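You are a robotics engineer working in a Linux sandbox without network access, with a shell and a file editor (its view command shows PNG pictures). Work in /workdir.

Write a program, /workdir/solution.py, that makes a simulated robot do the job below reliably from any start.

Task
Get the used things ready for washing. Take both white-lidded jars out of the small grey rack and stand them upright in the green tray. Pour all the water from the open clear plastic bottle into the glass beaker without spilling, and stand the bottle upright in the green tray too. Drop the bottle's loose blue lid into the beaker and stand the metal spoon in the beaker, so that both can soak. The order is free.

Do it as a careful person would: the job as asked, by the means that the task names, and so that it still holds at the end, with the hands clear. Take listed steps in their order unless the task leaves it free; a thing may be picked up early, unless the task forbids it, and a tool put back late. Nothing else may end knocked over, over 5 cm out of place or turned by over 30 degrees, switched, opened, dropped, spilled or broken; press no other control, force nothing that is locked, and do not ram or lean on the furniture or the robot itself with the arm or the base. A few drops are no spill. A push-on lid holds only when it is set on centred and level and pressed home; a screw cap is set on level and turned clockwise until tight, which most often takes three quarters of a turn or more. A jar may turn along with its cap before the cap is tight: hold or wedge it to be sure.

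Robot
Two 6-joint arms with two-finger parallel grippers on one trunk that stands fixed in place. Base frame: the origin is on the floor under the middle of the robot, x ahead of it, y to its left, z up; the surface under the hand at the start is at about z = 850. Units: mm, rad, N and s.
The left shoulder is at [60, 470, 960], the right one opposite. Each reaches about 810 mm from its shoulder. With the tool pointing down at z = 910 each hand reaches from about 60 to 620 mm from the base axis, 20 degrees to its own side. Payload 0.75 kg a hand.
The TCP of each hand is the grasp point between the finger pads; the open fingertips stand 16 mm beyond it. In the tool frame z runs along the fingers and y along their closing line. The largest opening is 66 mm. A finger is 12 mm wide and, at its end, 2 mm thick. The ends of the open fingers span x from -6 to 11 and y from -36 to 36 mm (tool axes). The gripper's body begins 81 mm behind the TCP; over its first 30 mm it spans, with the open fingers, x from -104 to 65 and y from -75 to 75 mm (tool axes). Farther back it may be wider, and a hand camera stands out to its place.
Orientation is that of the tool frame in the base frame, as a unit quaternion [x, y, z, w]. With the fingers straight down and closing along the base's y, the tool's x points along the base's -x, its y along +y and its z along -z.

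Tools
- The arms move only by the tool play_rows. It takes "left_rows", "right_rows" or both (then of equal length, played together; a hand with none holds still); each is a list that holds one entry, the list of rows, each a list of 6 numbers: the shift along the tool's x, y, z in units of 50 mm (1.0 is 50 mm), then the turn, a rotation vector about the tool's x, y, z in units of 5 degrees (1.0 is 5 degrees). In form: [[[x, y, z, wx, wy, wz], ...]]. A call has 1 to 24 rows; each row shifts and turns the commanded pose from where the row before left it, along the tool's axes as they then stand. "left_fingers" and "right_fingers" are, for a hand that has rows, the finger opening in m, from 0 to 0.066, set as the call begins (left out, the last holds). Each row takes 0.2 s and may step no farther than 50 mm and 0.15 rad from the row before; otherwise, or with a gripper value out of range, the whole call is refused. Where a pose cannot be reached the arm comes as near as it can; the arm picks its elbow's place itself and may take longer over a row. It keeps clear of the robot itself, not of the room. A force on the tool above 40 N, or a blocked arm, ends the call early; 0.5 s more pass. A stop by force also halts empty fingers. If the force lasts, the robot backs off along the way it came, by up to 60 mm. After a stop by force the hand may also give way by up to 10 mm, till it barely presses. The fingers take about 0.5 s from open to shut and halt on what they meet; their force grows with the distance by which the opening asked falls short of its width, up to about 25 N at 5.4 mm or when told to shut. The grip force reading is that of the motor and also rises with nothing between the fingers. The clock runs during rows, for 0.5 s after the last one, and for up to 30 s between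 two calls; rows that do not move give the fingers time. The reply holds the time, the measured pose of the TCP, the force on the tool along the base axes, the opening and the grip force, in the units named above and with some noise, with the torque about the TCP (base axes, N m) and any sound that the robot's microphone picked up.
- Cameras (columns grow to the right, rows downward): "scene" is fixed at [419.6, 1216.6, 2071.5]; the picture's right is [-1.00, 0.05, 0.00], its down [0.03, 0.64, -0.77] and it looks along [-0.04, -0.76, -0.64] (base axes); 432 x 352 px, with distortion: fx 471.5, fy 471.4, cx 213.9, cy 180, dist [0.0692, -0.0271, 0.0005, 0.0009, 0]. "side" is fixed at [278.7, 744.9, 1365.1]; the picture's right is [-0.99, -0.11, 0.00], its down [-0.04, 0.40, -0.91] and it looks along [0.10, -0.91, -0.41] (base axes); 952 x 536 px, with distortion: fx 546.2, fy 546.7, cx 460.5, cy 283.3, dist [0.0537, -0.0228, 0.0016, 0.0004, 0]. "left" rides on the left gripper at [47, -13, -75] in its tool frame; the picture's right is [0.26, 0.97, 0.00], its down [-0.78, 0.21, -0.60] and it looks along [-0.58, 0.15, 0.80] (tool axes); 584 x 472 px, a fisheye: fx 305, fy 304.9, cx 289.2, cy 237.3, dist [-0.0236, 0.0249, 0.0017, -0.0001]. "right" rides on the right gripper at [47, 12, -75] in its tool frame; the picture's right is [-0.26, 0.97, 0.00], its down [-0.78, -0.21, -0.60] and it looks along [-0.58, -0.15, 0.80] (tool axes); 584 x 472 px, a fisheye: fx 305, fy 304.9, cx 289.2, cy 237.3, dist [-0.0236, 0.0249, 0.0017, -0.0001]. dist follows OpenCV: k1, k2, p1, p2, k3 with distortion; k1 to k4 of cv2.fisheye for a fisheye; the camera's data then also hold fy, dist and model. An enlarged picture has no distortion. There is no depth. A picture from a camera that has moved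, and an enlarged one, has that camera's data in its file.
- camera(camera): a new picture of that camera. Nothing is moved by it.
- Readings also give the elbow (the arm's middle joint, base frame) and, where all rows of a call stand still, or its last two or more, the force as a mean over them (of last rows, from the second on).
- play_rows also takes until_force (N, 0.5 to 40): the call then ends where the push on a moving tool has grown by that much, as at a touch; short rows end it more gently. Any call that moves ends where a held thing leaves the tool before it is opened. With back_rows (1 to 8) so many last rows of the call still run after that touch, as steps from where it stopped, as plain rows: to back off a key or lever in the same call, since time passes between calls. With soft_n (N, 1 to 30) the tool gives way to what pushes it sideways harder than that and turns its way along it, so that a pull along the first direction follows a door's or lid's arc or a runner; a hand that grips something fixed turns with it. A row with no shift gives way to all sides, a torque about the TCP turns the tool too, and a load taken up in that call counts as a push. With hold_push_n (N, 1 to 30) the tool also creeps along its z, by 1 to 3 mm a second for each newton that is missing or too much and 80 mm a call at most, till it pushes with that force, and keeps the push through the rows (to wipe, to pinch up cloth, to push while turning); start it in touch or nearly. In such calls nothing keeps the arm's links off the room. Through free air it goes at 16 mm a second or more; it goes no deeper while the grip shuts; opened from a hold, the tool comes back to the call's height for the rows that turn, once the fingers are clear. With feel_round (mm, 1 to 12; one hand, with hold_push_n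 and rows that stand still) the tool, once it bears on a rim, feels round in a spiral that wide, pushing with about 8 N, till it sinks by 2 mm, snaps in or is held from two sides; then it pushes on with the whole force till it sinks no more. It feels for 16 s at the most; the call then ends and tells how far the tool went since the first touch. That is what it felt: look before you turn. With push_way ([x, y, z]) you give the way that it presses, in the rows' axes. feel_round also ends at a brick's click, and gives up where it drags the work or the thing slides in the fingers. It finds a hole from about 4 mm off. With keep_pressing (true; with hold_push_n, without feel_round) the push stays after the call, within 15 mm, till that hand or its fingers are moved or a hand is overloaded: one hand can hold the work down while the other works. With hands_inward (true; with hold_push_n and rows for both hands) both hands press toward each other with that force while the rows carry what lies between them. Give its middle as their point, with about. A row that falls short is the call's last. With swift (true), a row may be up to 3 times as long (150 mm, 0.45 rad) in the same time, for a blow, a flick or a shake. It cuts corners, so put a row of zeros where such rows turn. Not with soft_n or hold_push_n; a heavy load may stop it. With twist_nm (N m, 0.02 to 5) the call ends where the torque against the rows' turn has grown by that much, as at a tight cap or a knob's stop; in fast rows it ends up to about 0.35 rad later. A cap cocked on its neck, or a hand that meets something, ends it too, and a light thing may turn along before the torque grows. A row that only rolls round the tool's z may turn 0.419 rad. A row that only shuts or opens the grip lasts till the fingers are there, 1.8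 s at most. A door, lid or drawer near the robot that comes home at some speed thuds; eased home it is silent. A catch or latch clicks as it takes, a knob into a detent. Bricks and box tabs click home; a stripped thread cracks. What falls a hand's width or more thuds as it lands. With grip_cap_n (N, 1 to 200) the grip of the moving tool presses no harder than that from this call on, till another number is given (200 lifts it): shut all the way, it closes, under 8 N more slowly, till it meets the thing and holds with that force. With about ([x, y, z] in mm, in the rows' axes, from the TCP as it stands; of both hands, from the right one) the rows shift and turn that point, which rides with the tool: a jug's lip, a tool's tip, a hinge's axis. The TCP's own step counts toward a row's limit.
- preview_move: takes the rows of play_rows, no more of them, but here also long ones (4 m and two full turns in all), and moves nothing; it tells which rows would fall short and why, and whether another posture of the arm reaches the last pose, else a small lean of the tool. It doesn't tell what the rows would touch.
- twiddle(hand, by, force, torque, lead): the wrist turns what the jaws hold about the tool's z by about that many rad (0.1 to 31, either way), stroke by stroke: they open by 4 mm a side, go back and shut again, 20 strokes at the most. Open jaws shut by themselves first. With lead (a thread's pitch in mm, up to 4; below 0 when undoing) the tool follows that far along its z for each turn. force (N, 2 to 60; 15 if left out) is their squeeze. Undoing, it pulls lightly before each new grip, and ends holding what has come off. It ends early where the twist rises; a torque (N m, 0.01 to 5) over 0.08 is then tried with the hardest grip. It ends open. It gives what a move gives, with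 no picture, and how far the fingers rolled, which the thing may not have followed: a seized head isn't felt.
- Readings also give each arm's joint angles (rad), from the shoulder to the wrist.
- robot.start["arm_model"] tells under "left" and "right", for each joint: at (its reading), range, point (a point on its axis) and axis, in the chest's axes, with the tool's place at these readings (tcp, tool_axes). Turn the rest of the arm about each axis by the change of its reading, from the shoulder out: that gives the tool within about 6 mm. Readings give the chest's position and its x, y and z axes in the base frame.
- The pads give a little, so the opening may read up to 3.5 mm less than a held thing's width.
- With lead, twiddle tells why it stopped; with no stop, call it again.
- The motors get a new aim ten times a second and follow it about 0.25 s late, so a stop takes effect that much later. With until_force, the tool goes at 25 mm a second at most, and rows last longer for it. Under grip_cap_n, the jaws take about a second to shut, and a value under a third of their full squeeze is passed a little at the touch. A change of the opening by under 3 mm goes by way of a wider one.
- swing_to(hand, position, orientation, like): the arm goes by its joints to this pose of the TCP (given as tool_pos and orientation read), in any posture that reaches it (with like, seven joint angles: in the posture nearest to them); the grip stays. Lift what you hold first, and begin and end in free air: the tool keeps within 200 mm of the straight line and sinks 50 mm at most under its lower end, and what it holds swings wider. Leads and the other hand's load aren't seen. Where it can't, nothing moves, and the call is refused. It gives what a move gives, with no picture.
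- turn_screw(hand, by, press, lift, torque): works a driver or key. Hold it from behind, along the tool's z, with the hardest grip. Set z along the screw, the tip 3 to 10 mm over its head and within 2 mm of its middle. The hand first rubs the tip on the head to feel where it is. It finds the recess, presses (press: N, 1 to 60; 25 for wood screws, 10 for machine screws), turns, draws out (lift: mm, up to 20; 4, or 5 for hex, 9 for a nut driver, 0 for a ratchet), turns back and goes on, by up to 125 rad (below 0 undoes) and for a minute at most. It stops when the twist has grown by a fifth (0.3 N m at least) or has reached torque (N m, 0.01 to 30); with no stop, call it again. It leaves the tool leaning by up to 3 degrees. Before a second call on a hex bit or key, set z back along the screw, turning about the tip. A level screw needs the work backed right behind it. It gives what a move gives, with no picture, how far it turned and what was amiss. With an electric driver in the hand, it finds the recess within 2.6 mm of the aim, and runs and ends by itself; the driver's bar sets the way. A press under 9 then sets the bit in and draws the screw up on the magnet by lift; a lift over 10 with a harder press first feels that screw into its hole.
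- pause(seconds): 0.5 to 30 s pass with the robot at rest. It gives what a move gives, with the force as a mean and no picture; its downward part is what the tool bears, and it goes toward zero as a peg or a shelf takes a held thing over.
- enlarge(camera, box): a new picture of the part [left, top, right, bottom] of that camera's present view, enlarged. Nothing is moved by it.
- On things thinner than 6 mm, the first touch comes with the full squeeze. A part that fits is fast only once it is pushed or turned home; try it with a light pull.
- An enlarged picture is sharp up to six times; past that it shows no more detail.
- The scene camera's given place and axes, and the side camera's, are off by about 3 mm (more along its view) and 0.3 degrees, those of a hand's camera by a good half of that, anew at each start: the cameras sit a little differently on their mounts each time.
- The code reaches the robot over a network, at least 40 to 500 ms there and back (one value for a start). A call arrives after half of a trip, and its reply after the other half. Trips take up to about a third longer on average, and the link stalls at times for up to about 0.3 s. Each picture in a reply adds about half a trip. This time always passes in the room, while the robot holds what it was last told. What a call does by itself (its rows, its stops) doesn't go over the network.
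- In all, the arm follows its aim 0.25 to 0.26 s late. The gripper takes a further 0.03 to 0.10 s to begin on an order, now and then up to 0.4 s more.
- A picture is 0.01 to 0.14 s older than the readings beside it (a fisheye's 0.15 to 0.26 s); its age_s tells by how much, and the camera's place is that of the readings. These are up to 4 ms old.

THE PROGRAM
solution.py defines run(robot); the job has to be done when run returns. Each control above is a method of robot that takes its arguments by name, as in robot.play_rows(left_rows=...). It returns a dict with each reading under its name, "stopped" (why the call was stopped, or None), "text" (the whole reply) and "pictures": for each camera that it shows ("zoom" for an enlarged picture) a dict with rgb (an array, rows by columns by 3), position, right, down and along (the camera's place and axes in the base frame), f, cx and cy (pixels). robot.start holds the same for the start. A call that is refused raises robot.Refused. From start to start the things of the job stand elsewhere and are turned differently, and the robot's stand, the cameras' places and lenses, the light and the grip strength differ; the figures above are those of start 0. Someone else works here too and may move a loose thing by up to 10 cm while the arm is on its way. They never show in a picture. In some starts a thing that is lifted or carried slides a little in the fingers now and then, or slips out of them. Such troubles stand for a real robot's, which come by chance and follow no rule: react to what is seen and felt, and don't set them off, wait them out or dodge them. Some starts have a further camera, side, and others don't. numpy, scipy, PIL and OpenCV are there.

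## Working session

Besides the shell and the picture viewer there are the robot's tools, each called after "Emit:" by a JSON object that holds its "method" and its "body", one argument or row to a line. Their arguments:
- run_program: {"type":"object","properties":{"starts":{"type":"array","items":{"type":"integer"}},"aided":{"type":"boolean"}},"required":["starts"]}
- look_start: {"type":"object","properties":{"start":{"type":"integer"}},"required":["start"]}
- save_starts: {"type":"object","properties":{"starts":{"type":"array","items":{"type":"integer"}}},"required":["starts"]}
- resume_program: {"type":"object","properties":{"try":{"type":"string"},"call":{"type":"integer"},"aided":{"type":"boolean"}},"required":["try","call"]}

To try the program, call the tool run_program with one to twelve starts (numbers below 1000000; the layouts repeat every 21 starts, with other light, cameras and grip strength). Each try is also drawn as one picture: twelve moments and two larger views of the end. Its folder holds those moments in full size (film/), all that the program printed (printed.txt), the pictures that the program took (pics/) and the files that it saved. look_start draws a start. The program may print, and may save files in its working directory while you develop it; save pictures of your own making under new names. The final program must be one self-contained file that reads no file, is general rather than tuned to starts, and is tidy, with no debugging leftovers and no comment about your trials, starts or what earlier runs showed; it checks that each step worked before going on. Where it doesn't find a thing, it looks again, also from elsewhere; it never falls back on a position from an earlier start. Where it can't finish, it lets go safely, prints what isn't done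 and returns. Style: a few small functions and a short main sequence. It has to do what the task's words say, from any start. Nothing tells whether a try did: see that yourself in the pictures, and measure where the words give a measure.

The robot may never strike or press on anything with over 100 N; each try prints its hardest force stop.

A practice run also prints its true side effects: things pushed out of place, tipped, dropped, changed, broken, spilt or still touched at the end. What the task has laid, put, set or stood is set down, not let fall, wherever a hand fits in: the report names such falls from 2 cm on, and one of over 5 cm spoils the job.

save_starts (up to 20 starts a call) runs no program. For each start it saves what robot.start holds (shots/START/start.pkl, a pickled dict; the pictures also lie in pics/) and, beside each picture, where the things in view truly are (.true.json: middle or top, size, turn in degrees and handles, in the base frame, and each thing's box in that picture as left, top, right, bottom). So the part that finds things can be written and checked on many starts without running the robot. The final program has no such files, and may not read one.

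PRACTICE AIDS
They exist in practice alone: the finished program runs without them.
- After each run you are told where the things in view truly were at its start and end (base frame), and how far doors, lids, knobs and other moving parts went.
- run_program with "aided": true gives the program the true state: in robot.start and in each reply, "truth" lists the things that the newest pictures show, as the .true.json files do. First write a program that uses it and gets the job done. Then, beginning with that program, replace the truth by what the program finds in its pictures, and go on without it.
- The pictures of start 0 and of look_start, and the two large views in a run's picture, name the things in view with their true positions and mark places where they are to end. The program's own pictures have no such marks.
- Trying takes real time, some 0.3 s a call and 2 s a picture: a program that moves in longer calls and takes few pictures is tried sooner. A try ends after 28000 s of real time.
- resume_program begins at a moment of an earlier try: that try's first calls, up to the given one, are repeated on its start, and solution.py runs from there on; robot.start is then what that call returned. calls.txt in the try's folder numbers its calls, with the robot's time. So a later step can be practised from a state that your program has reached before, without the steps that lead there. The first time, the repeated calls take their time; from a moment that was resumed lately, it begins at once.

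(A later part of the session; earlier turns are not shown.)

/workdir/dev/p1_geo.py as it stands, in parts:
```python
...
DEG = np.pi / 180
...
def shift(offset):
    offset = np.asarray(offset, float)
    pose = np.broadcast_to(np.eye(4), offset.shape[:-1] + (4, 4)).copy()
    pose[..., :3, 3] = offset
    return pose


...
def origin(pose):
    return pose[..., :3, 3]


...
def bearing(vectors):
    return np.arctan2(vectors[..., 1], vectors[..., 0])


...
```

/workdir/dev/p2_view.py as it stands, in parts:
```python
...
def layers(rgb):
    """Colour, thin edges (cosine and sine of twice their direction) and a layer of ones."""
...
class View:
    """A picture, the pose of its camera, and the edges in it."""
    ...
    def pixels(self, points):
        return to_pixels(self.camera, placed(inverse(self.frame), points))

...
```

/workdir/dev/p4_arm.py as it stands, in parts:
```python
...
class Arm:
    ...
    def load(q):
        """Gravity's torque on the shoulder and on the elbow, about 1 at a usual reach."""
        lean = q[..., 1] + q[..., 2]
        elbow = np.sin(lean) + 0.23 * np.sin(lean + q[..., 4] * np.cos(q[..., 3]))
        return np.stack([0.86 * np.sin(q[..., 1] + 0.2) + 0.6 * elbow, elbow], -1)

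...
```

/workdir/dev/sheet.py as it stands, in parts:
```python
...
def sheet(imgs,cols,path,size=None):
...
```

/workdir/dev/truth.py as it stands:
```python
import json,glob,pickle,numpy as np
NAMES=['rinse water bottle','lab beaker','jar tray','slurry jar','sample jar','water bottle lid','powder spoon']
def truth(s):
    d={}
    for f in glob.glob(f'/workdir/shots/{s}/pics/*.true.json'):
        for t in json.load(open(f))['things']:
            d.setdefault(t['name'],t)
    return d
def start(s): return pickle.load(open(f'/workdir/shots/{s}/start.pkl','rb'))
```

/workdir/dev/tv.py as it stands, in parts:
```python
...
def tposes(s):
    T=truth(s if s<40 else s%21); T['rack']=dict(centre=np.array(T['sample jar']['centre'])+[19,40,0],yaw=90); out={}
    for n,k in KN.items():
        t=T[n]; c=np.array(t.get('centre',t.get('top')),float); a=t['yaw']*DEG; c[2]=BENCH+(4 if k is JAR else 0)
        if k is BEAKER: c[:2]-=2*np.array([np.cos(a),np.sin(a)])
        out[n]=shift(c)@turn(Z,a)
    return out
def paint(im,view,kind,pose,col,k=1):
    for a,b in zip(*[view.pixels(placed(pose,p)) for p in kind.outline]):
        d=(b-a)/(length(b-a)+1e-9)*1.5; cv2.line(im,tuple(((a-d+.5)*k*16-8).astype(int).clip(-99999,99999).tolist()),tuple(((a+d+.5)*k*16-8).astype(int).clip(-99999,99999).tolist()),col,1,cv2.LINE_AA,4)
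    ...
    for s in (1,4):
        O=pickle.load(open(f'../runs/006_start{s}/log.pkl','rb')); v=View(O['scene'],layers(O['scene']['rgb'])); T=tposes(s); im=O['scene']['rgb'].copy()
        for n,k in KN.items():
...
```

```bash
cd /workdir; cat dev/ba.py dev/geo.py; cat runs/006_start1/printed.txt; cat runs/006_start1/calls.txt | head -30; python3 -c "
import sys; sys.path.insert(0,'dev')
from truth import *
t=truth(0)
for k,v in t.items(): print(k,{a:b for a,b in v.items() if a!='name'})
s=start(0); print(s.keys()); print({k:v for k,v in s['pictures']['left'].items() if k!='rgb'})
"
```

```text
from geo import *; from truth import *; from sheet import sheet
import pickle,sys,itertools
from scipy.optimize import least_squares
from scipy.sparse import lil_matrix
def load(path,s):
    L=pickle.load(open(path,'rb')); return L,truth(s)
def fingers(L,h):
    m=np.max([cv2.GaussianBlur(e['cam']['rgb'].mean(2),(0,0),1) for e in L if e['h']==h],0)
    return cv2.dilate((m<75).astype(np.uint8),np.ones((9,9)))>0
def contour(mask,bad,n):
    k,lab,stt,_=cv2.connectedComponentsWithStats(mask.astype(np.uint8))
    return lab,stt
def rr(P,L,W,r):
    d=np.abs(P)-[L/2-r,W/2-r]; return np.linalg.norm(np.maximum(d,0),axis=-1)+np.minimum(d.max(-1),0)-r
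def tray_sd(c,uv,R,p,t,sh):
    a=np.radians(t['yaw']); M=np.array([[np.cos(a),-np.sin(a)],[np.sin(a),np.cos(a)]])
    d=rays(c,uv,R); out=[]
    for f in np.linspace(0,1,7):
        z=850+f*sh[2]; P=(p+d*((z-p[2])/d[:,2])[:,None])[:,:2]-t['top'][:2]
        out.append(rr(P@M,sh[0]-(1-f)*sh[4],sh[1]-(1-f)*sh[4],sh[3]))
    return np.min(out,0)
def cyl_sd(c,uv,R,p,t,r,z0,z1):
    d=rays(c,uv,R); out=[]
    for z in np.linspace(z0,z1,5):
        P=(p+d*((z-p[2])/d[:,2])[:,None])[:,:2]-t[:2]; out.append(np.linalg.norm(P,axis=1)-r)
    return np.min(out,0)
def pix(fn,uv):
    a=fn(uv); g=np.hypot(fn(uv+[.5,0])-a,fn(uv+[0,.5])-a)*2; return a/np.maximum(g,0.05)
def blobpts(c,mask,near,bad,n,amin):
    mask=cv2.morphologyEx(mask.astype(np.uint8),cv2.MORPH_OPEN,np.ones((3,3)))
    big=cv2.resize(mask.astype(np.float32),None,fx=2,fy=2)>0.5
    C=[k[:,0]/2-0.25 for k in cv2.findContours(big.astype(np.uint8),cv2.RETR_EXTERNAL,cv2.CHAIN_APPROX_NONE)[0] if cv2.contourArea(k)>amin*4]
    C=[k for k in C if np.linalg.norm(k.mean(0)-near)<(90 if amin>300 else 45)]
    if not C: return np.zeros((0,2))
    k=min(C,key=lambda k:np.linalg.norm(k.mean(0)-near)); i=np.round(k).astype(int).clip(0,[583,471])
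    k=k[~bad[i[:,1],i[:,0]]&(k.min(1)>4)&(k[:,0]<579)&(k[:,1]<467)]
    return k[::max(1,len(k)//n)]
def run(path,s):
    L,T=load(path,s); F={h:fingers(L,h) for h in SIDE}
    sift=cv2.SIFT_create(1500,contrastThreshold=0.02); K=[]
    for e in L:
        c=e['cam']; im=cv2.resize(cv2.cvtColor(c['rgb'],cv2.COLOR_RGB2GRAY),None,fx=1,fy=1)
        kp,de=sift.detectAndCompute(im,(~F[e['h']]).astype(np.uint8)); K.append((np.array([k.pt for k in kp])-0.25,de))
        rgb=c['rgb'].astype(float)+1
        e['tray']=blobpts(c,(rgb[...,1]/rgb[...,0]>1.25)&(rgb[...,1]>rgb[...,2])&(rgb[...,1]>30),project(c,T['jar tray']['top']),F[e['h']],40,400)
        e['lid']=blobpts(c,(rgb[...,2]/rgb[...,0]>1.4)&(rgb[...,2]>1.2*rgb[...,1])&(rgb[...,2]>60),project(c,T['water bottle lid']['centre']),F[e['h']],16,100)
    M=[]
    bf=cv2.BFMatcher()
    for i,j in itertools.combinations(range(len(L)),2):
        m=[a for a,b in bf.knnMatch(K[i][1],K[j][1],2) if a.distance<0.72*b.distance]
        if len(m)<12: continue
        a=rays(L[i]['cam'],K[i][0][[x.queryIdx for x in m]],np.eye(3)); b=rays(L[j]['cam'],K[j][0][[x.trainIdx for x in m]],np.eye(3))
        ok=np.sum((a@axes(L[i]['cam']).T)*(b@axes(L[j]['cam']).T),1)>0.6
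        a,b=a[ok],b[ok]
        if len(a)<12: continue
        E,inl=cv2.findEssentialMat(a[:,:2]/a[:,2:],b[:,:2]/b[:,2:],np.eye(3),cv2.RANSAC,0.999,0.004)
        if inl is None or inl.sum()<12: continue
        k=np.nonzero(inl[:,0])[0][:60]; M.append((i,j,a[k],b[k]))
    print(len(M),'pairs',sum(len(m[2]) for m in M))
    def poses(x):
        out=[]
        for i,e in enumerate(L):
            c=e['cam']; t=np.array(e['r'][e['h']+'_tool_pos']); D=Rot.from_rotvec(x[6*i+3:6*i+6]/57.3).as_matrix()
            out.append((D@axes(c),t+x[6*i:6*i+3]+D@(c['position']-t)))
        return out
    def res(x,wm,sp=None):
        P=poses(x); sh=x[-5:]; R=[]
        for i,e in enumerate(L):
            c=e['cam']; r=[x[6*i:6*i+3]/20,x[6*i+3:6*i+6]/8]
            if len(e['tray']): r.append(pix(lambda u:tray_sd(c,u,*P[i],T['jar tray'],sh),e['tray'])*0.7)
            if len(e['lid']): r.append(pix(lambda u:cyl_sd(c,u,*P[i],T['water bottle lid']['centre'],19.3,850,861),e['lid']))
            R.append(np.concatenate(r))
            if sp is not None: sp.append([i,-1])
        for i,j,a,b in M:
            a=a@P[i][0].T; b=b@P[j][0].T; t=P[i][1]-P[j][1]; na=np.cross(t,a); nb=np.cross(t,b)
            R.append(wm*305*np.sum(na*b,1)/np.sqrt((na**2).sum(1)+(nb**2).sum(1)+100))
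            if sp is not None: sp.append([i,j])
        return R if sp is not None else np.concatenate(R)
    x=np.r_[np.zeros(6*len(L)),204,134,25,10,6]; sp=[]; R=res(x,1,sp); S=lil_matrix((sum(map(len,R)),len(x))); o=0
    for r,ij in zip(R,sp):
        for i in ij:
            if i>=0: S[o:o+len(r),6*i:6*i+6]=1
            else: S[o:o+len(r),-5:]=1
        o+=len(r)
    from scipy.optimize._numdiff import approx_derivative,group_columns
    S=S.tocsr(); G=group_columns(S)
    for wm,sc in [(0.2,6),(0.5,2),(1,0.7)]:
        for it in range(8):
            r=res(x,wm); J=approx_derivative(lambda y:res(y,wm),x,method='2-point',abs_step=1e-3,sparsity=(S,G)).toarray(); w=1/(1+(r/sc)**2)
            H=J.T@(J*w[:,None]); x=x-np.linalg.solve(H+np.eye(len(x))*1e-3,J.T@(w*r))
        print(np.median(np.abs(r)),x[-5:].round(1))
    sd=np.sqrt(np.diag(np.linalg.inv(H+np.eye(len(x))*1e-6)))*0.6
    for i,e in enumerate(L):
        e['err']=x[6*i:6*i+6]; e['sd']=sd[6*i:6*i+6]; Rt=Rot.from_quat(e['r'][e['h']+'_orientation']).as_matrix()
        print(e['h'][0],q6(e['r'],e['h']).round(2),'dp',x[6*i:6*i+3].round(1),'rot',x[6*i+3:6*i+6].round(1),'tool',(x[6*i+3:6*i+6]@Rt).round(1),'sd %.1f %.2f'%(e['sd'][:3].max(),e['sd'][3:].max()))
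    P=poses(x)
    for e,pp in zip(L,P): e['true']=pp
    pickle.dump(L,open(f'ba{s}.pkl','wb'))
    sheet([overlay(e['cam'],T,1,*pp) for e,pp in zip(L,P)],6,f'ba{s}.png',(330,267))
if __name__=='__main__':
    np.set_printoptions(suppress=True,linewidth=200)
    run(sys.argv[1],int(sys.argv[2]))
import numpy as np, cv2
from scipy.spatial.transform import Rotation as Rot
def axes(c): return np.array([c['right'],c['down'],c['along']],float).T
def project(c,P,R=None,p=None):
    R=axes(c) if R is None else R; p=np.array(c['position']) if p is None else p
    d=(np.asarray(P,float)-p)@R
    x,y,z=d[...,0],d[...,1],d[...,2]; k=c.get('dist')
    if c.get('model')=='fisheye':
        r=np.hypot(x,y)+1e-9; t=np.arctan2(r,z); t2=t*t
        s=t*(1+t2*(k[0]+t2*(k[1]+t2*(k[2]+t2*k[3]))))/r
        x,y=x*s,y*s
    else:
        x,y=x/z,y/z
        if k is not None:
            r2=x*x+y*y; s=1+r2*(k[0]+r2*k[1])
            x,y=x*s+2*k[2]*x*y+k[3]*(r2+2*x*x), y*s+k[2]*(r2+2*y*y)+2*k[3]*x*y
    return np.stack([c['cx']+c['f']*x,c['cy']+c.get('fy',c['f'])*y],-1)
def rays(c,uv,R=None):
    R=axes(c) if R is None else R
    uv=np.asarray(uv,float); x=(uv[...,0]-c['cx'])/c['f']; y=(uv[...,1]-c['cy'])/c.get('fy',c['f']); k=c.get('dist')
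    if c.get('model')=='fisheye':
        rd=np.hypot(x,y)+1e-9; t=rd.copy()
        for _ in range(8):
            t2=t*t; t=rd/(1+t2*(k[0]+t2*(k[1]+t2*(k[2]+t2*k[3]))))
        d=np.stack([x/rd*np.sin(t),y/rd*np.sin(t),np.cos(t)],-1)
    else:
        if k is not None:
            x0,y0=x,y
            for _ in range(8):
                r2=x*x+y*y; s=1+r2*(k[0]+r2*k[1]); x,y=(x0-2*k[2]*x*y-k[3]*(r2+2*x*x))/s,(y0-k[2]*(r2+2*y*y)-2*k[3]*x*y)/s
        d=np.stack([x,y,np.ones_like(x)],-1); d/=np.linalg.norm(d,axis=-1,keepdims=True)
    return d@R.T
def on_plane(c,uv,z,R=None,p=None):
    p=np.array(c['position']) if p is None else p
    d=rays(c,uv,R); return p+d*((z-p[2])/d[...,2])[...,None]
def circle(c,r,z,n=48):
    a=np.linspace(0,2*np.pi,n,endpoint=False); return np.stack([c[0]+r*np.cos(a),c[1]+r*np.sin(a),np.full(n,z)],-1)
def rect(c,L,W,yaw,z,n=12):
    a=np.radians(yaw); u=np.array([np.cos(a),np.sin(a),0]); v=np.array([-np.sin(a),np.cos(a),0]); o=np.array([c[0],c[1],z])
    C=[o+u*L/2+v*W/2,o-u*L/2+v*W/2,o-u*L/2-v*W/2,o+u*L/2-v*W/2]
    return np.concatenate([np.linspace(C[i],C[(i+1)%4],n,endpoint=False) for i in range(4)])
def draw(im,uv,col,k=1,closed=True):
    cv2.polylines(im,[np.round(((uv+0.5)*k-0.5)*16).astype(np.int32)],closed,col,1,cv2.LINE_AA,4)
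def overlay(c,d,k=1,R=None,p=None):
    im=cv2.resize(c['rgb'],None,fx=k,fy=k,interpolation=cv2.INTER_CUBIC)
    for n,r,z in [('water bottle lid',19,861),('slurry jar',18.3,906),('sample jar',18.3,906),('lab beaker',35.5,945),('lab beaker',35,850),('rinse water bottle',25.5,850),('rinse water bottle',16,944)]:
        if n in d: draw(im,project(c,circle(d[n]['centre'],r,z),R,p),(255,0,0),k)
    if 'jar tray' in d:
        t=d['jar tray']; draw(im,project(c,rect(t['top'],196,126,t['yaw'],872),R,p),(255,0,0),k)
    return im
def Ry(a): c,s=np.cos(a),np.sin(a); return np.array([[c,0,s],[0,1,0],[-s,0,c]])
def Rz(a): c,s=np.cos(a),np.sin(a); return np.array([[c,-s,0],[s,c,0],[0,0,1]])
SIDE={'left':1,'right':-1}
def fk(h,q):
    s=-SIDE[h]; A=Rz(s*q[0]); S=np.array([60,470*SIDE[h],960.])
    E=S+A@Ry(q[1])@[59.6,0,300]; B=A@Ry(q[1]+q[2]); W=E+B@[0,0,300.]
    R=B@Rz(s*q[3])@Ry(q[4])@Rz(s*q[5]); return W+R[:,2]*199.8,R
def ik(h,p,R,near=None):
    s=-SIDE[h]; W=np.asarray(p)-R[:,2]*199.8-[60,470*SIDE[h],960.]
    a=np.arctan2(W[1],W[0]); r=np.hypot(W[0],W[1]); D=np.hypot(r,W[2]); L=np.hypot(59.6,300); o=np.arctan2(59.6,300)
    c=(D*D-L*L-300**2)/(2*L*300)
    if abs(c)>1: return None
    e=np.arccos(c); q2=np.arctan2(r,W[2])-np.arctan2(300*np.sin(e),L+300*np.cos(e))-o; q3=e+o
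    M=(Rz(a)@Ry(q2+q3)).T@R
    q5=np.arccos(np.clip(M[2,2],-1,1)); q4=np.arctan2(M[1,2],M[0,2]); q6=np.arctan2(M[2,1],-M[2,0])
    w=lambda x:(x+np.pi)%(2*np.pi)-np.pi
    S=[np.array([s*a,q2,q3,s*q4,q5,s*q6]),np.array([s*a,q2,q3,s*w(q4+np.pi),-q5,s*w(q6+np.pi)])]
    if near is None: near=np.zeros(6)
    return min(S,key=lambda q:np.abs(q-near).sum())
def q6(r,h): return np.delete(np.array(r[h+'_joint angles']),2)
l  None [-11, 11, 1, 9, 1, -9] [[-0.7, 1.3, -3.0]]
r  None [-16, 19, 14, 16, -6, -16] [[-0.6, -1.7, -8.9]]
l s1 None [3, 9, -1, -10, 1, 7] [[1.4, -0.4, -3.9], [-1.5, -0.9, 3.5], [-0.4, -1.9, 2.3], [0.3, -2.7, -2.0]]
l s2 None [7, 3, 4, -5, 3, 12] [[-1.9, -1.2, -2.9], [1.0, -0.5, 3.4], [-0.8, 1.8, -1.0], [-0.4, -0.5, 0.4]]
l jar None [-3, -3, 4, -9, 1, 7] [[0.7, 2.6, -0.2], [-0.1, 1.2, -1.7], [1.3, 0.5, -0.7], [1.0, -1.1, 3.8]]
l  None [5, 1, 4, 3, -2, -5] [[-1.8, -2.3, -1.8]]
l lid None [-3, 4, -2, 3, -2, 3] [[1.4, -0.2, -1.2], [-0.2, 2.0, -2.0], [-0.2, 0.5, -1.0]]
l  None [-7, 0, -11, -2, 1, 0] [[3.3, 1.5, 3.5]]
l  None [-15, -3, 11, 21, -10, -7] [[0.3, -0.3, -2.3]]
r s1 None [-2, -9, 9, 0, -4, 7] [[-0.7, -1.9, 1.5], [1.0, 1.0, 0.2]]
r s2 None [-4, -11, -8, 7, 12, -9] [[-1.4, -1.8, 6.1], [-0.6, 0.5, -0.5]]
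r spoon None [3, -4, 4, 0, -3, -5] [[-1.3, 0.5, 0.3]]
r  None [2, 6, -5, -7, 4, 5] [[1.1, 0.1, -0.9]]
r bottle None [-1, 1, -7, 51, 4, -38] [[0.3, 2.5, 1.9], [-0.7, 1.0, 1.4], [-0.2, 0.1, -1.6], [-1.2, -1.0, -3.4]]
1 4.0 s play_rows
2 9.5 s play_rows
3 11.1 s play_rows
4 11.2 s enlarge
5 11.3 s enlarge
6 11.4 s enlarge
7 11.5 s enlarge
8 11.6 s enlarge
9 11.8 s enlarge
10 11.9 s enlarge
11 12.0 s enlarge
12 12.1 s enlarge
13 12.3 s camera
14 17.7 s play_rows
15 19.1 s play_rows
16 20.5 s play_rows
17 21.9 s play_rows
18 23.3 s play_rows
19 23.4 s camera
20 26.0 s play_rows
21 27.4 s play_rows
22 28.8 s play_rows
23 30.2 s play_rows
24 30.2 s camera
25 32.5 s play_rows
26 33.9 s play_rows
27 35.3 s play_rows
28 36.6 s play_rows
29 36.7 s camera
30 39.5 s play_rows
rinse water bottle {'centre': [480.0, -71.0, 897.0], 'size': [51.0, 51.0, 94.0], 'yaw': -87.0, 'tilt': 0, 'foot_top_z': [850.0, 944.0], 'box': [382, 306, 413, 363]}
lab beaker {'centre': [351.0, 21.0, 897.0], 'size': [75.0, 71.0, 95.0], 'yaw': 116.0, 'tilt': 0, 'foot_top_z': [850.0, 945.0], 'box': [444, 329, 490, 405]}
jar tray {'top': [608.0, 80.0, 854.0], 'size': [196.0, 126.0], 'yaw': -100.0}
slurry jar {'centre': [401.0, 280.0, 878.0], 'size': [33.0, 33.0, 48.0], 'yaw': -90.0, 'tilt': 0, 'foot_top_z': [854.0, 902.0], 'box': [384, 493, 415, 524]}
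sample jar {'centre': [401.0, 200.0, 878.0], 'size': [33.0, 33.0, 48.0], 'yaw': -50.0, 'tilt': 0, 'foot_top_z': [854.0, 902.0], 'box': [399, 444, 426, 472]}
water bottle lid {'centre': [320.0, 140.0, 855.0], 'size': [38.0, 38.0, 11.0], 'yaw': -90.0, 'tilt': 0, 'foot_top_z': [850.0, 861.0], 'box': [466, 429, 494, 454]}
powder spoon {'centre': [295.0, -204.0, 857.0], 'size': [140.0, 29.0, 14.0], 'yaw': -78.0, 'tilt': 0, 'foot_top_z': [850.0, 864.0], 'handles': [[291.0, -185.0, 857.0]], 'box': [495, 305, 515, 343]}
emergency stop button {'centre': [580.0, -440.0, 1093.0], 'handles': [[574.0, -440.0, 1093.0]], 'moves': 'slides', 'axis': [1.0, 0.0, 0.0], 'now': 0.0, 'shut_open': [0.0, 8.0], 'box': [377, 162, 391, 180]}
mixer hood {'centre': [500.0, -645.0, 977.0], 'handles': [[411.0, -645.0, 985.0]], 'moves': 'turns', 'axis': [0.0, 1.0, 0.0], 'pivot': [582.0, -645.0, 955.0], 'now': -0.0, 'shut_open': [0.0, 80.0], 'box': [402, 183, 471, 225]}
cell power switch {'centre': [598.0, -440.0, 1016.0], 'handles': [[590.0, -440.0, 1016.0]], 'moves': 'turns', 'axis': [1.0, 0.0, 0.0], 'pivot': [608.0, -440.0, 1016.0], 'now': 90.0, 'shut_open': [0.0, 90.0], 'box': [373, 196, 388, 209]}
jar lid {'centre': [401.0, 200.0, 901.0], 'size': [37.0, 36.0, 8.0], 'yaw': -50.0, 'tilt': 0, 'foot_top_z': [897.0, 906.0], 'box': [398, 427, 427, 451]}
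mixer start button {'centre': [384.0, -653.0, 890.0], 'handles': [[379.0, -653.0, 890.0]], 'moves': 'slides', 'axis': [1.0, 0.0, 0.0], 'now': -0.0, 'shut_open': [0.0, 4.0]}
cell light switch {'centre': [597.0, -385.0, 1016.0], 'handles': [[590.0, -385.0, 1016.0]], 'moves': 'turns', 'axis': [1.0, 0.0, 0.0], 'pivot': [608.0, -385.0, 1016.0], 'now': 90.0, 'shut_open': [0.0, 90.0], 'box': [367, 206, 382, 218]}
mixer cup {'centre': [500.0, -645.0, 940.0], 'moves': 'turns', 'axis': [0.0, 0.0, 1.0], 'pivot': [500.0, -645.0, 928.0], 'now': -0.0, 'shut_open': [0.0, 360.0], 'box': [427, 203, 445, 220]}
mixer time dial {'centre': [379.0, -694.0, 888.0], 'handles': [[372.0, -694.0, 888.0]], 'moves': 'turns', 'axis': [1.0, 0.0, 0.0], 'pivot': [390.0, -694.0, 888.0], 'now': 0.0, 'shut_open': [0.0, 90.0], 'box': [479, 222, 488, 233]}
dict_keys(['stopped', 'text', 't', 'left_tool_pos', 'left_orientation', 'left_contact_force', 'left_moment', 'left_width', 'left_finger_force', 'left_joint angles', 'left_elbow', 'right_tool_pos', 'right_orientation', 'right_contact_force', 'right_moment', 'right_width', 'right_finger_force', 'right_joint angles', 'right_elbow', 'chest position', 'chest axes', 'pictures', 'arm_model'])
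{'position': array([ 205.8,  129.8, 1267.6]), 'right': array([-0.254 ,  0.9672,  0.0105]), 'down': array([0.7803, 0.1985, 0.593 ]), 'along': array([ 0.5715,  0.1588, -0.8051]), 'f': 305.0, 'cx': 289.2, 'cy': 237.3, 'fy': 304.9, 'dist': array([-0.0236,  0.0249,  0.0017, -0.0001]), 'model': 'fisheye', 'age_s': 0.198}
```

View /workdir/start0/pics/000_side.png

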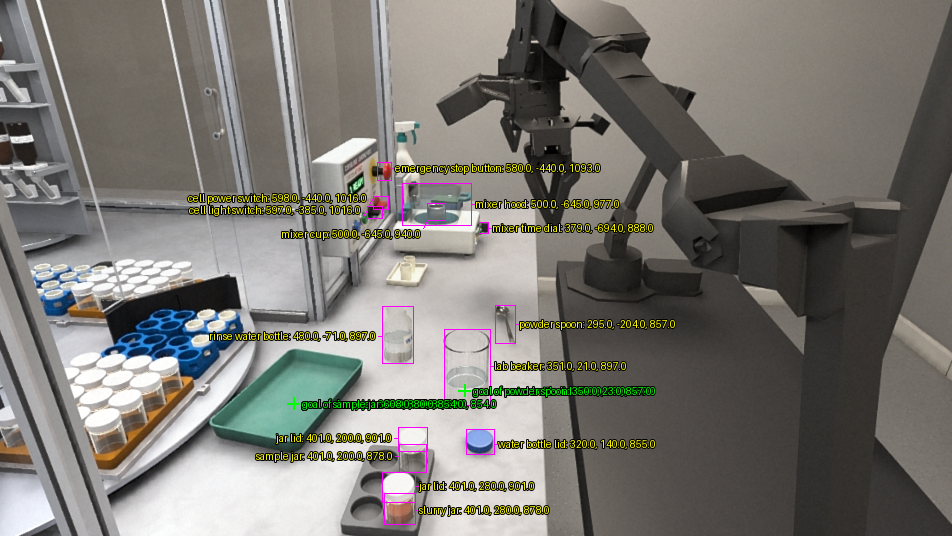

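View /workdir/dev/o1.png

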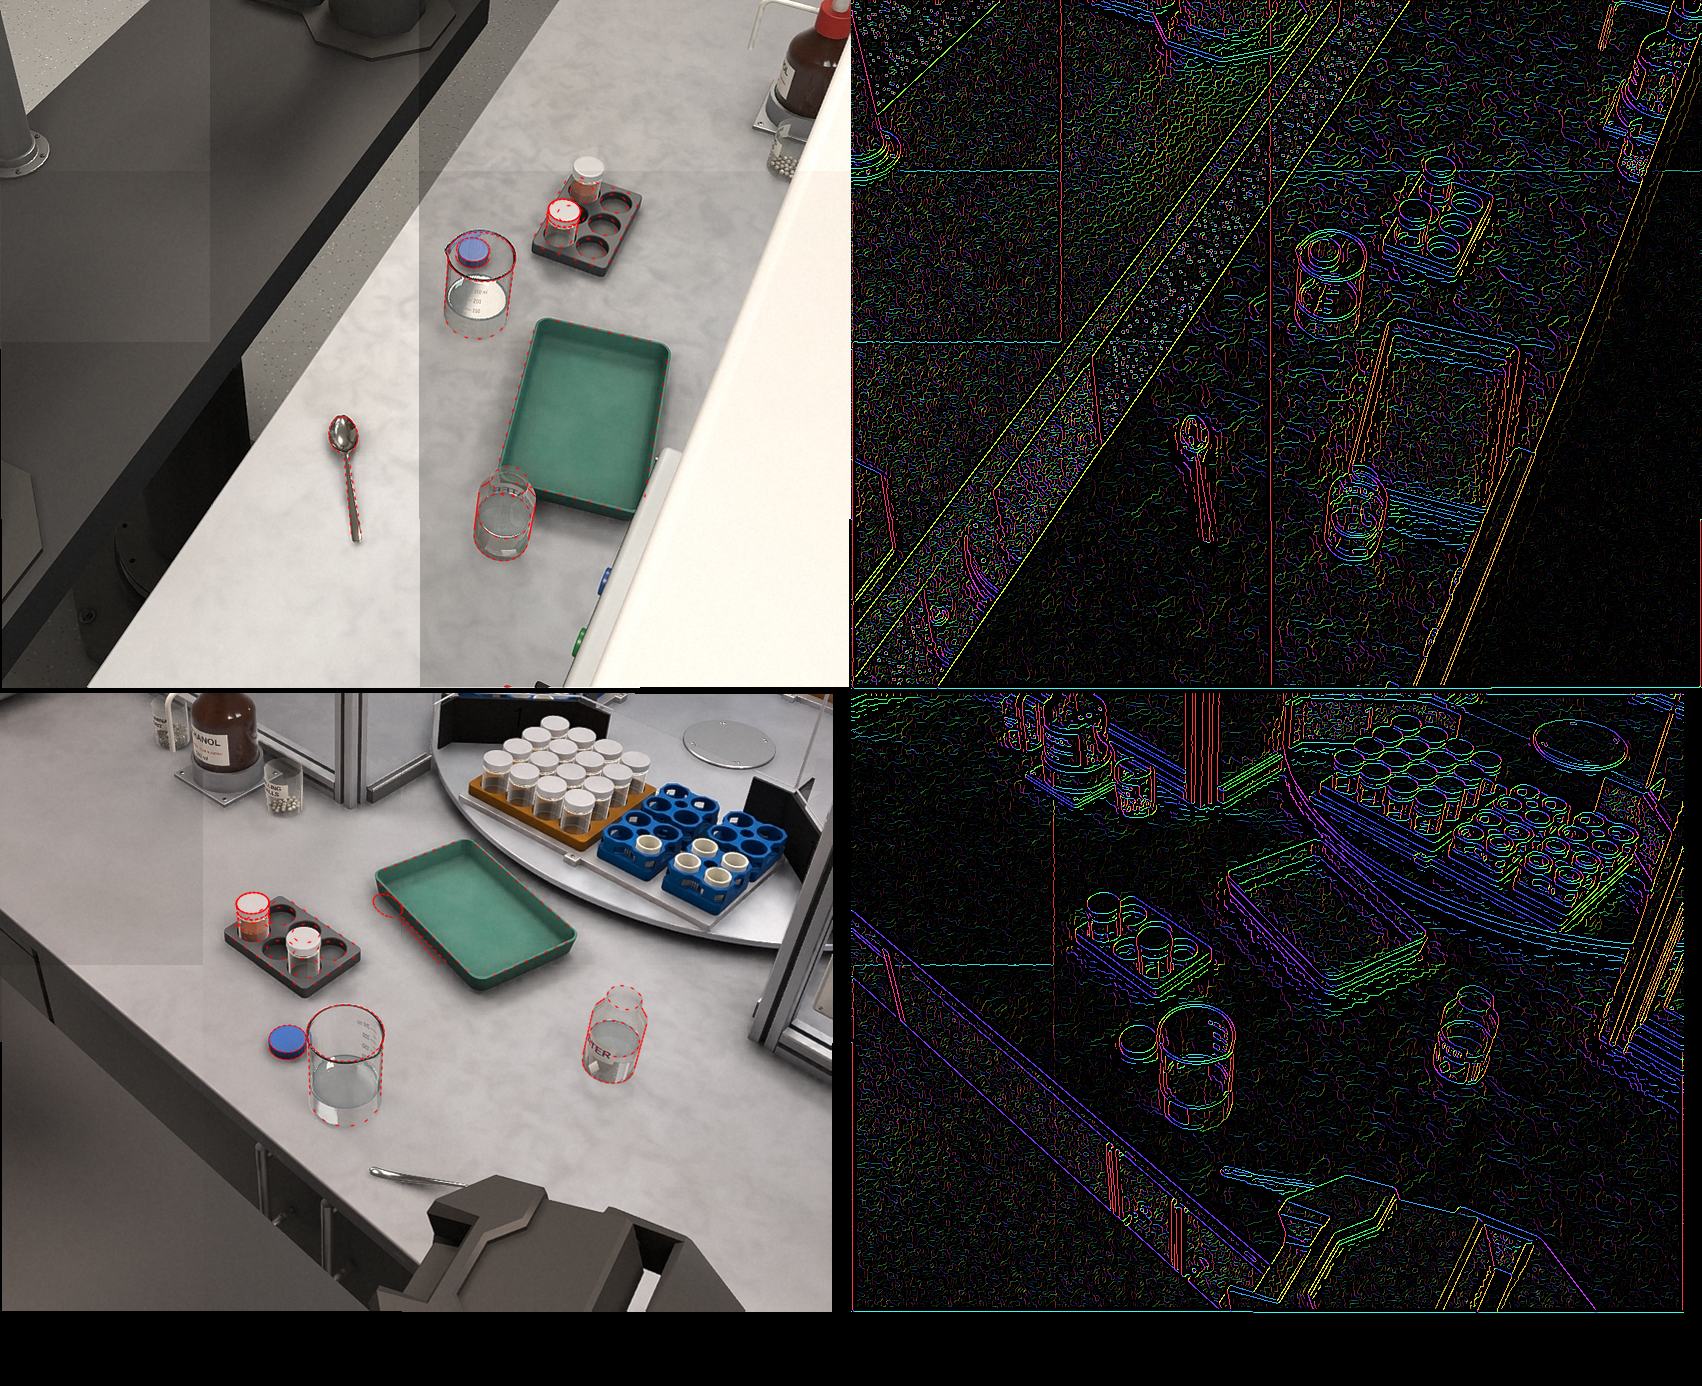

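```bash
cd /workdir/dev; cat > t1.py <<'E'
from tv import *
ims=[]
for s in (1,4):
    O=pickle.load(open(f'../runs/006_start{s}/log.pkl','rb'))
    for e in O['looks']:
        im=e['cam']['rgb'].copy(); cv2.putText(im,f"{s} {e['h']} {e['tag']}",(5,460),0,0.7,(255,0,0),2); ims.append(im)
sheet(ims,4,'o1.png',(480,388))
E
python3 t1.py
```

```text
(no output)
```

View /workdir/dev/o1.png

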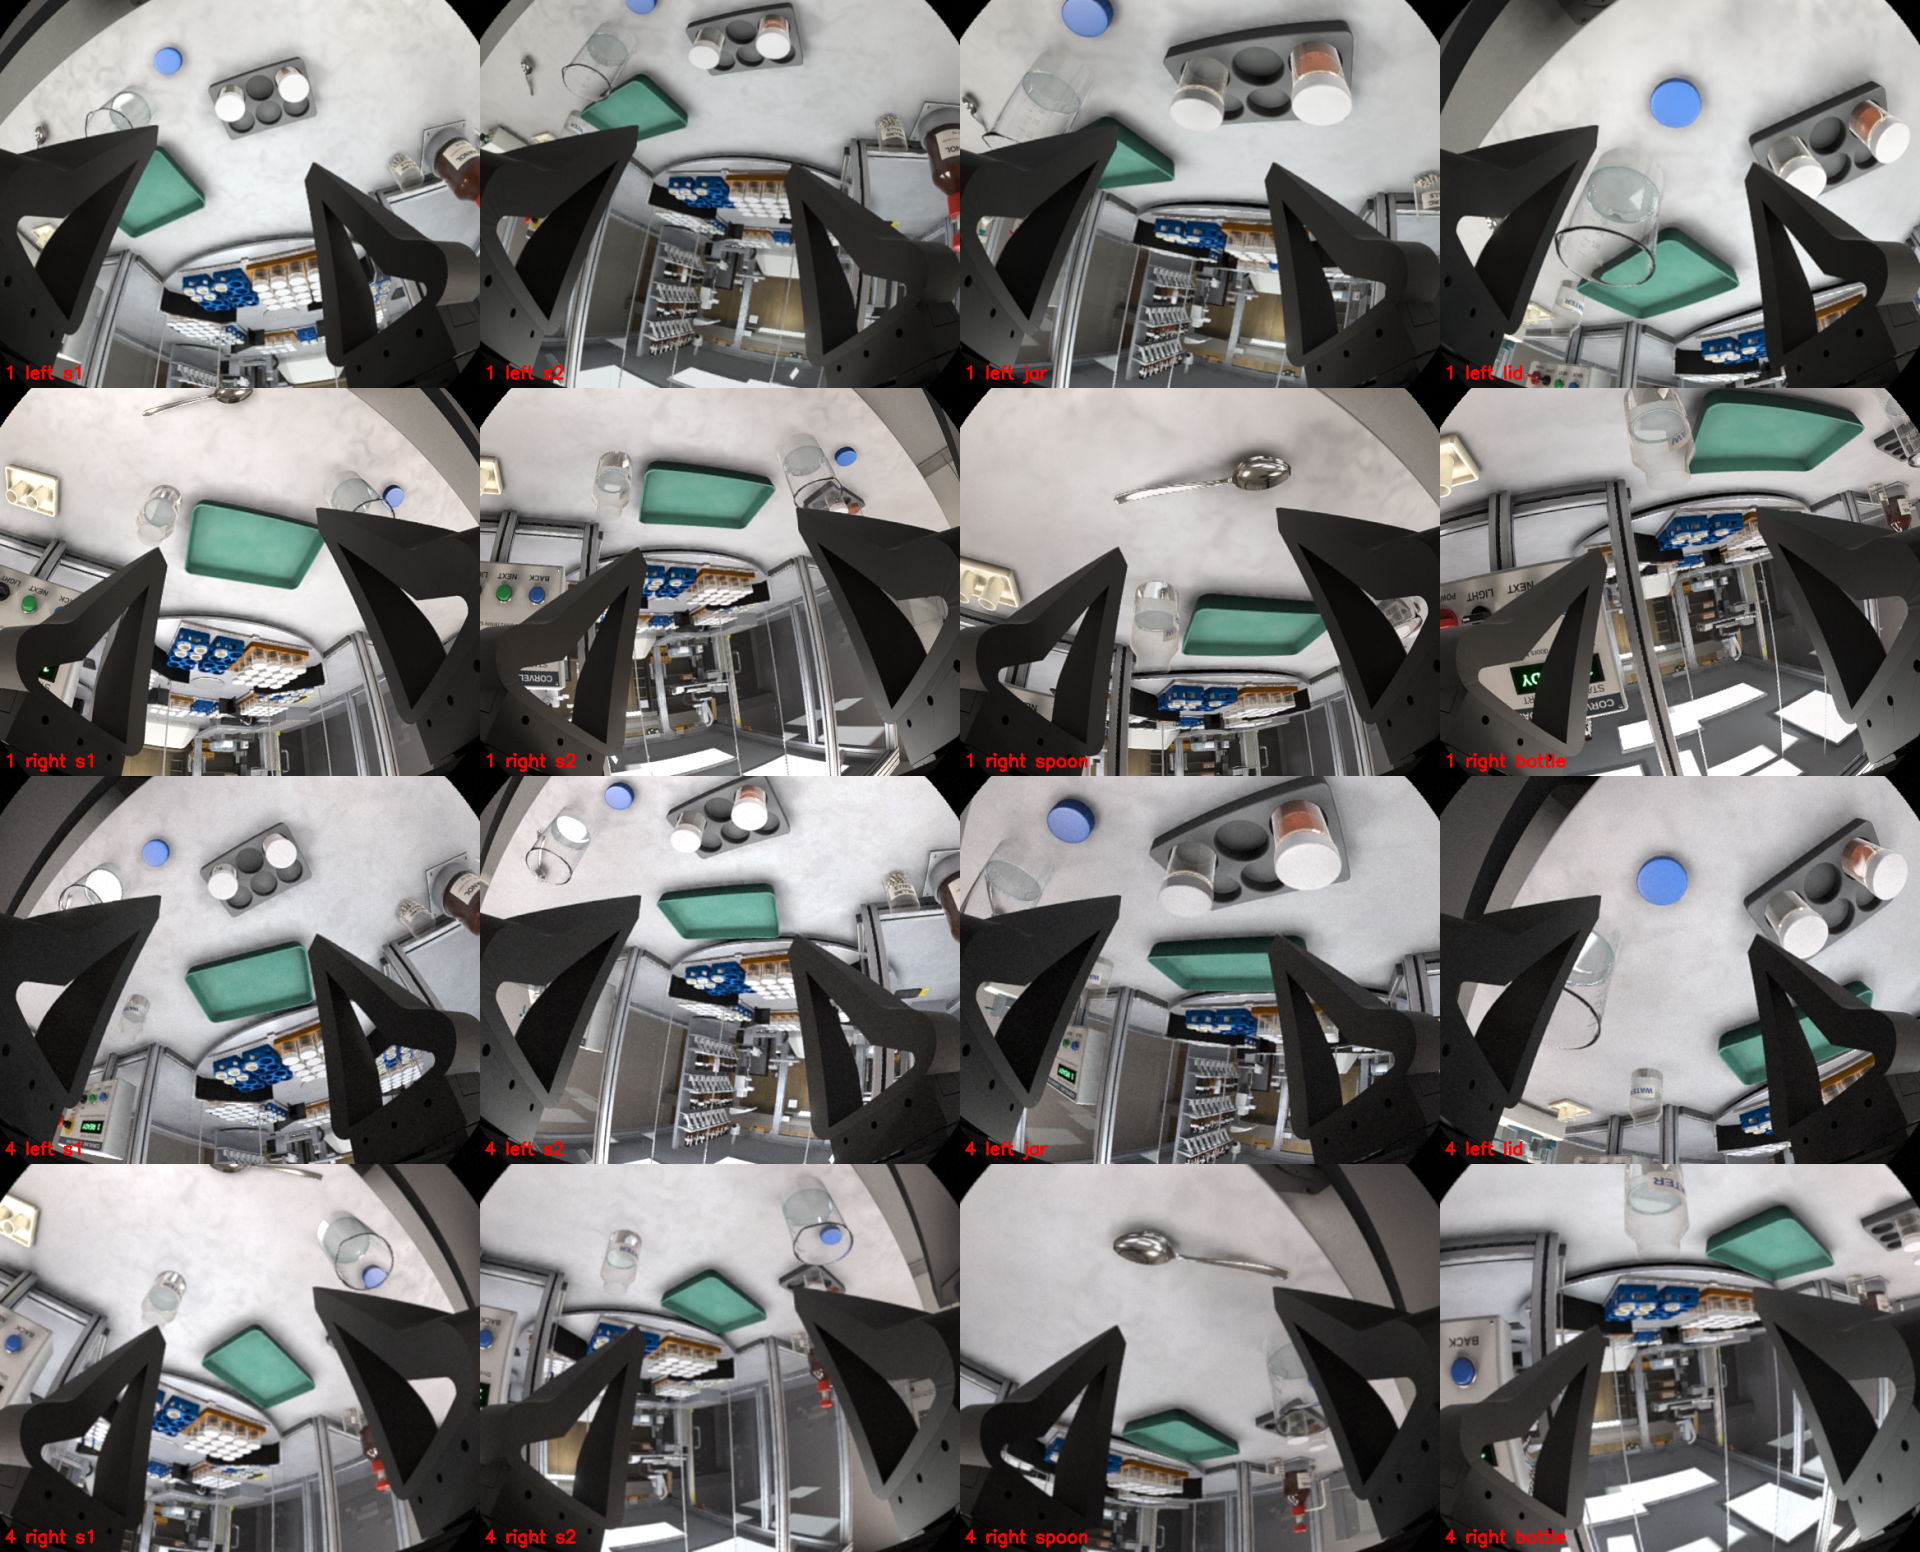

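```bash
cd /workdir/dev; cat > t1.py <<'E'
from tv import *
for s in range(21):
    try: T=tposes(s)
    except KeyError as e:
        print(s,'missing',e); continue
    o=origin(T['rack'])-[420,240,850]
    f=lambda n:'%4d %4d'%tuple((origin(T[n])-o)[:2]); y=lambda n:'%4d'%(bearing(T[n][:3,0])/DEG)
    print('%2d'%s,o[:2].astype(int),'| bottle',f('rinse water bottle'),'| beaker',f('lab beaker'),'| spoon',f('powder spoon'),y('powder spoon'),'| tray',f('jar tray'),y('jar tray'))
E
python3 t1.py; python3 - <<'E'
import sys; sys.path.insert(0,'/workdir/dev')
from truth import *
import glob,json
d={}
for s in (0,21):
  for k,v in truth(s).items(): d[k]=v
for k,v in d.items(): print(k,v.get('centre',v.get('top')),v.get('size'))
E
```

```text
 0 [0 0] | bottle  480  -71 | beaker  351   19 | spoon  295 -204  -78 | tray  608   80 -100
 1 [ 50 -50] | bottle  488 -178 | beaker  355   60 | spoon  334 -187  124 | tray  513  -22  -79
 2 [0 0] | bottle  536 -131 | beaker  454   90 | spoon  347 -215   75 | tray  630  159  -96
 3 [  0 -50] | bottle  570  -36 | beaker  375   -8 | spoon  342 -297 -172 | tray  590  184   96
 4 [   0 -100] | bottle  525 -102 | beaker  310   46 | spoon  301  -84  -62 | tray  596  131 -104
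 5 [  0 -50] | bottle  587  -47 | beaker  442    0 | spoon  399 -224   13 | tray  597  117  -97
 6 [  0 -50] | bottle  614 -135 | beaker  323   -5 | spoon  338 -184   43 | tray  599   65 -103
 7 [   0 -100] | bottle  478 -214 | beaker  365  -11 | spoon  405 -246   84 | tray  578   30   -3
 8 [   0 -100] | bottle  519  -96 | beaker  274   35 | spoon  355 -137 -131 | tray  590  186   96
 9 [0 0] | bottle  519  -69 | beaker  340   43 | spoon  358 -301    7 | tray  591  145  -80
10 [   0 -100] | bottle  558 -134 | beaker  380  -39 | spoon  294 -175   75 | tray  555  120  -95
11 [   0 -150] | bottle  553 -176 | beaker  360   23 | spoon  419 -306 -172 | tray  553   -9 -103
12 [   0 -100] | bottle  586 -183 | beaker  459   11 | spoon  329 -313  -36 | tray  589  215  -60
13 [  0 -50] | bottle  507 -113 | beaker  426   27 | spoon  308 -211   87 | tray  607   42   87
14 [   0 -100] | bottle  546 -158 | beaker  349   14 | spoon  381 -278   53 | tray  631  203   81
15 [0 0] | bottle  534 -113 | beaker  433   85 | spoon  344 -127  148 | tray  618  112  -81
16 [   0 -100] | bottle  477 -157 | beaker  308   69 | spoon  343 -197   49 | tray  588  146  -76
17 [  50 -100] | bottle  521  -99 | beaker  304  -38 | spoon  383 -232  138 | tray  589   51  177
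18 [0 0] | bottle  557 -177 | beaker  322   33 | spoon  358 -268  115 | tray  602   75  -66
19 [  0 -50] | bottle  573 -172 | beaker  389   32 | spoon  331 -105  121 | tray  609   -1  127
20 [   0 -100] | bottle  578 -172 | beaker  343    9 | spoon  435 -127  -96 | tray  565   60  -84
rinse water bottle [480.0, -71.0, 897.0] [51.0, 51.0, 94.0]
lab beaker [351.0, 21.0, 897.0] [75.0, 71.0, 95.0]
jar tray [608.0, 80.0, 854.0] [196.0, 126.0]
slurry jar [401.0, 280.0, 878.0] [33.0, 33.0, 48.0]
sample jar [401.0, 200.0, 878.0] [33.0, 33.0, 48.0]
water bottle lid [320.0, 140.0, 855.0] [38.0, 38.0, 11.0]
powder spoon [295.0, -204.0, 857.0] [140.0, 29.0, 14.0]
emergency stop button [580.0, -440.0, 1093.0] None
mixer hood [500.0, -645.0, 977.0] None
cell power switch [598.0, -440.0, 1016.0] None
jar lid [401.0, 200.0, 901.0] [37.0, 36.0, 8.0]
mixer start button [384.0, -653.0, 890.0] None
cell light switch [597.0, -385.0, 1016.0] None
mixer cup [500.0, -645.0, 940.0] None
mixer time dial [379.0, -694.0, 888.0] None
```

```bash
cd /workdir/dev; cat > t1.py <<'E'
from tv import *
# finger outline check + rack refit on pictures with known camera poses
L=pickle.load(open('ba0.pkl','rb')); T=tposes(0)
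V=[]
for e in L:
    v=View(e['cam'],layers(e['cam']['rgb'])); v.frame=shift(e['true'][1]); v.frame[:3,:3]=e['true'][0]
    p=v.pixels(origin(T['rack'])[None])[0]
    if 80<p[0]<500 and 30<p[1]<150: V.append(v)
O=pickle.load(open('../runs/006_start4/log.pkl','rb'))
print(len(V))
ims=[]
for v in V[:6]:
    c=v.pixels(origin(T['rack'])[None])[0].astype(int); im=cv2.resize(v.camera['rgb'],None,fx=3,fy=3,interpolation=cv2.INTER_CUBIC)
    paint(im,v,RACK,T['rack'],(255,0,0),3)
    x0=max(0,c[0]*3-300); y0=max(0,c[1]*3-220); ims.append(im[y0:y0+440,x0:x0+600])
sheet(ims,3,'o1.png')
E
python3 t1.py
```

```text
5
```

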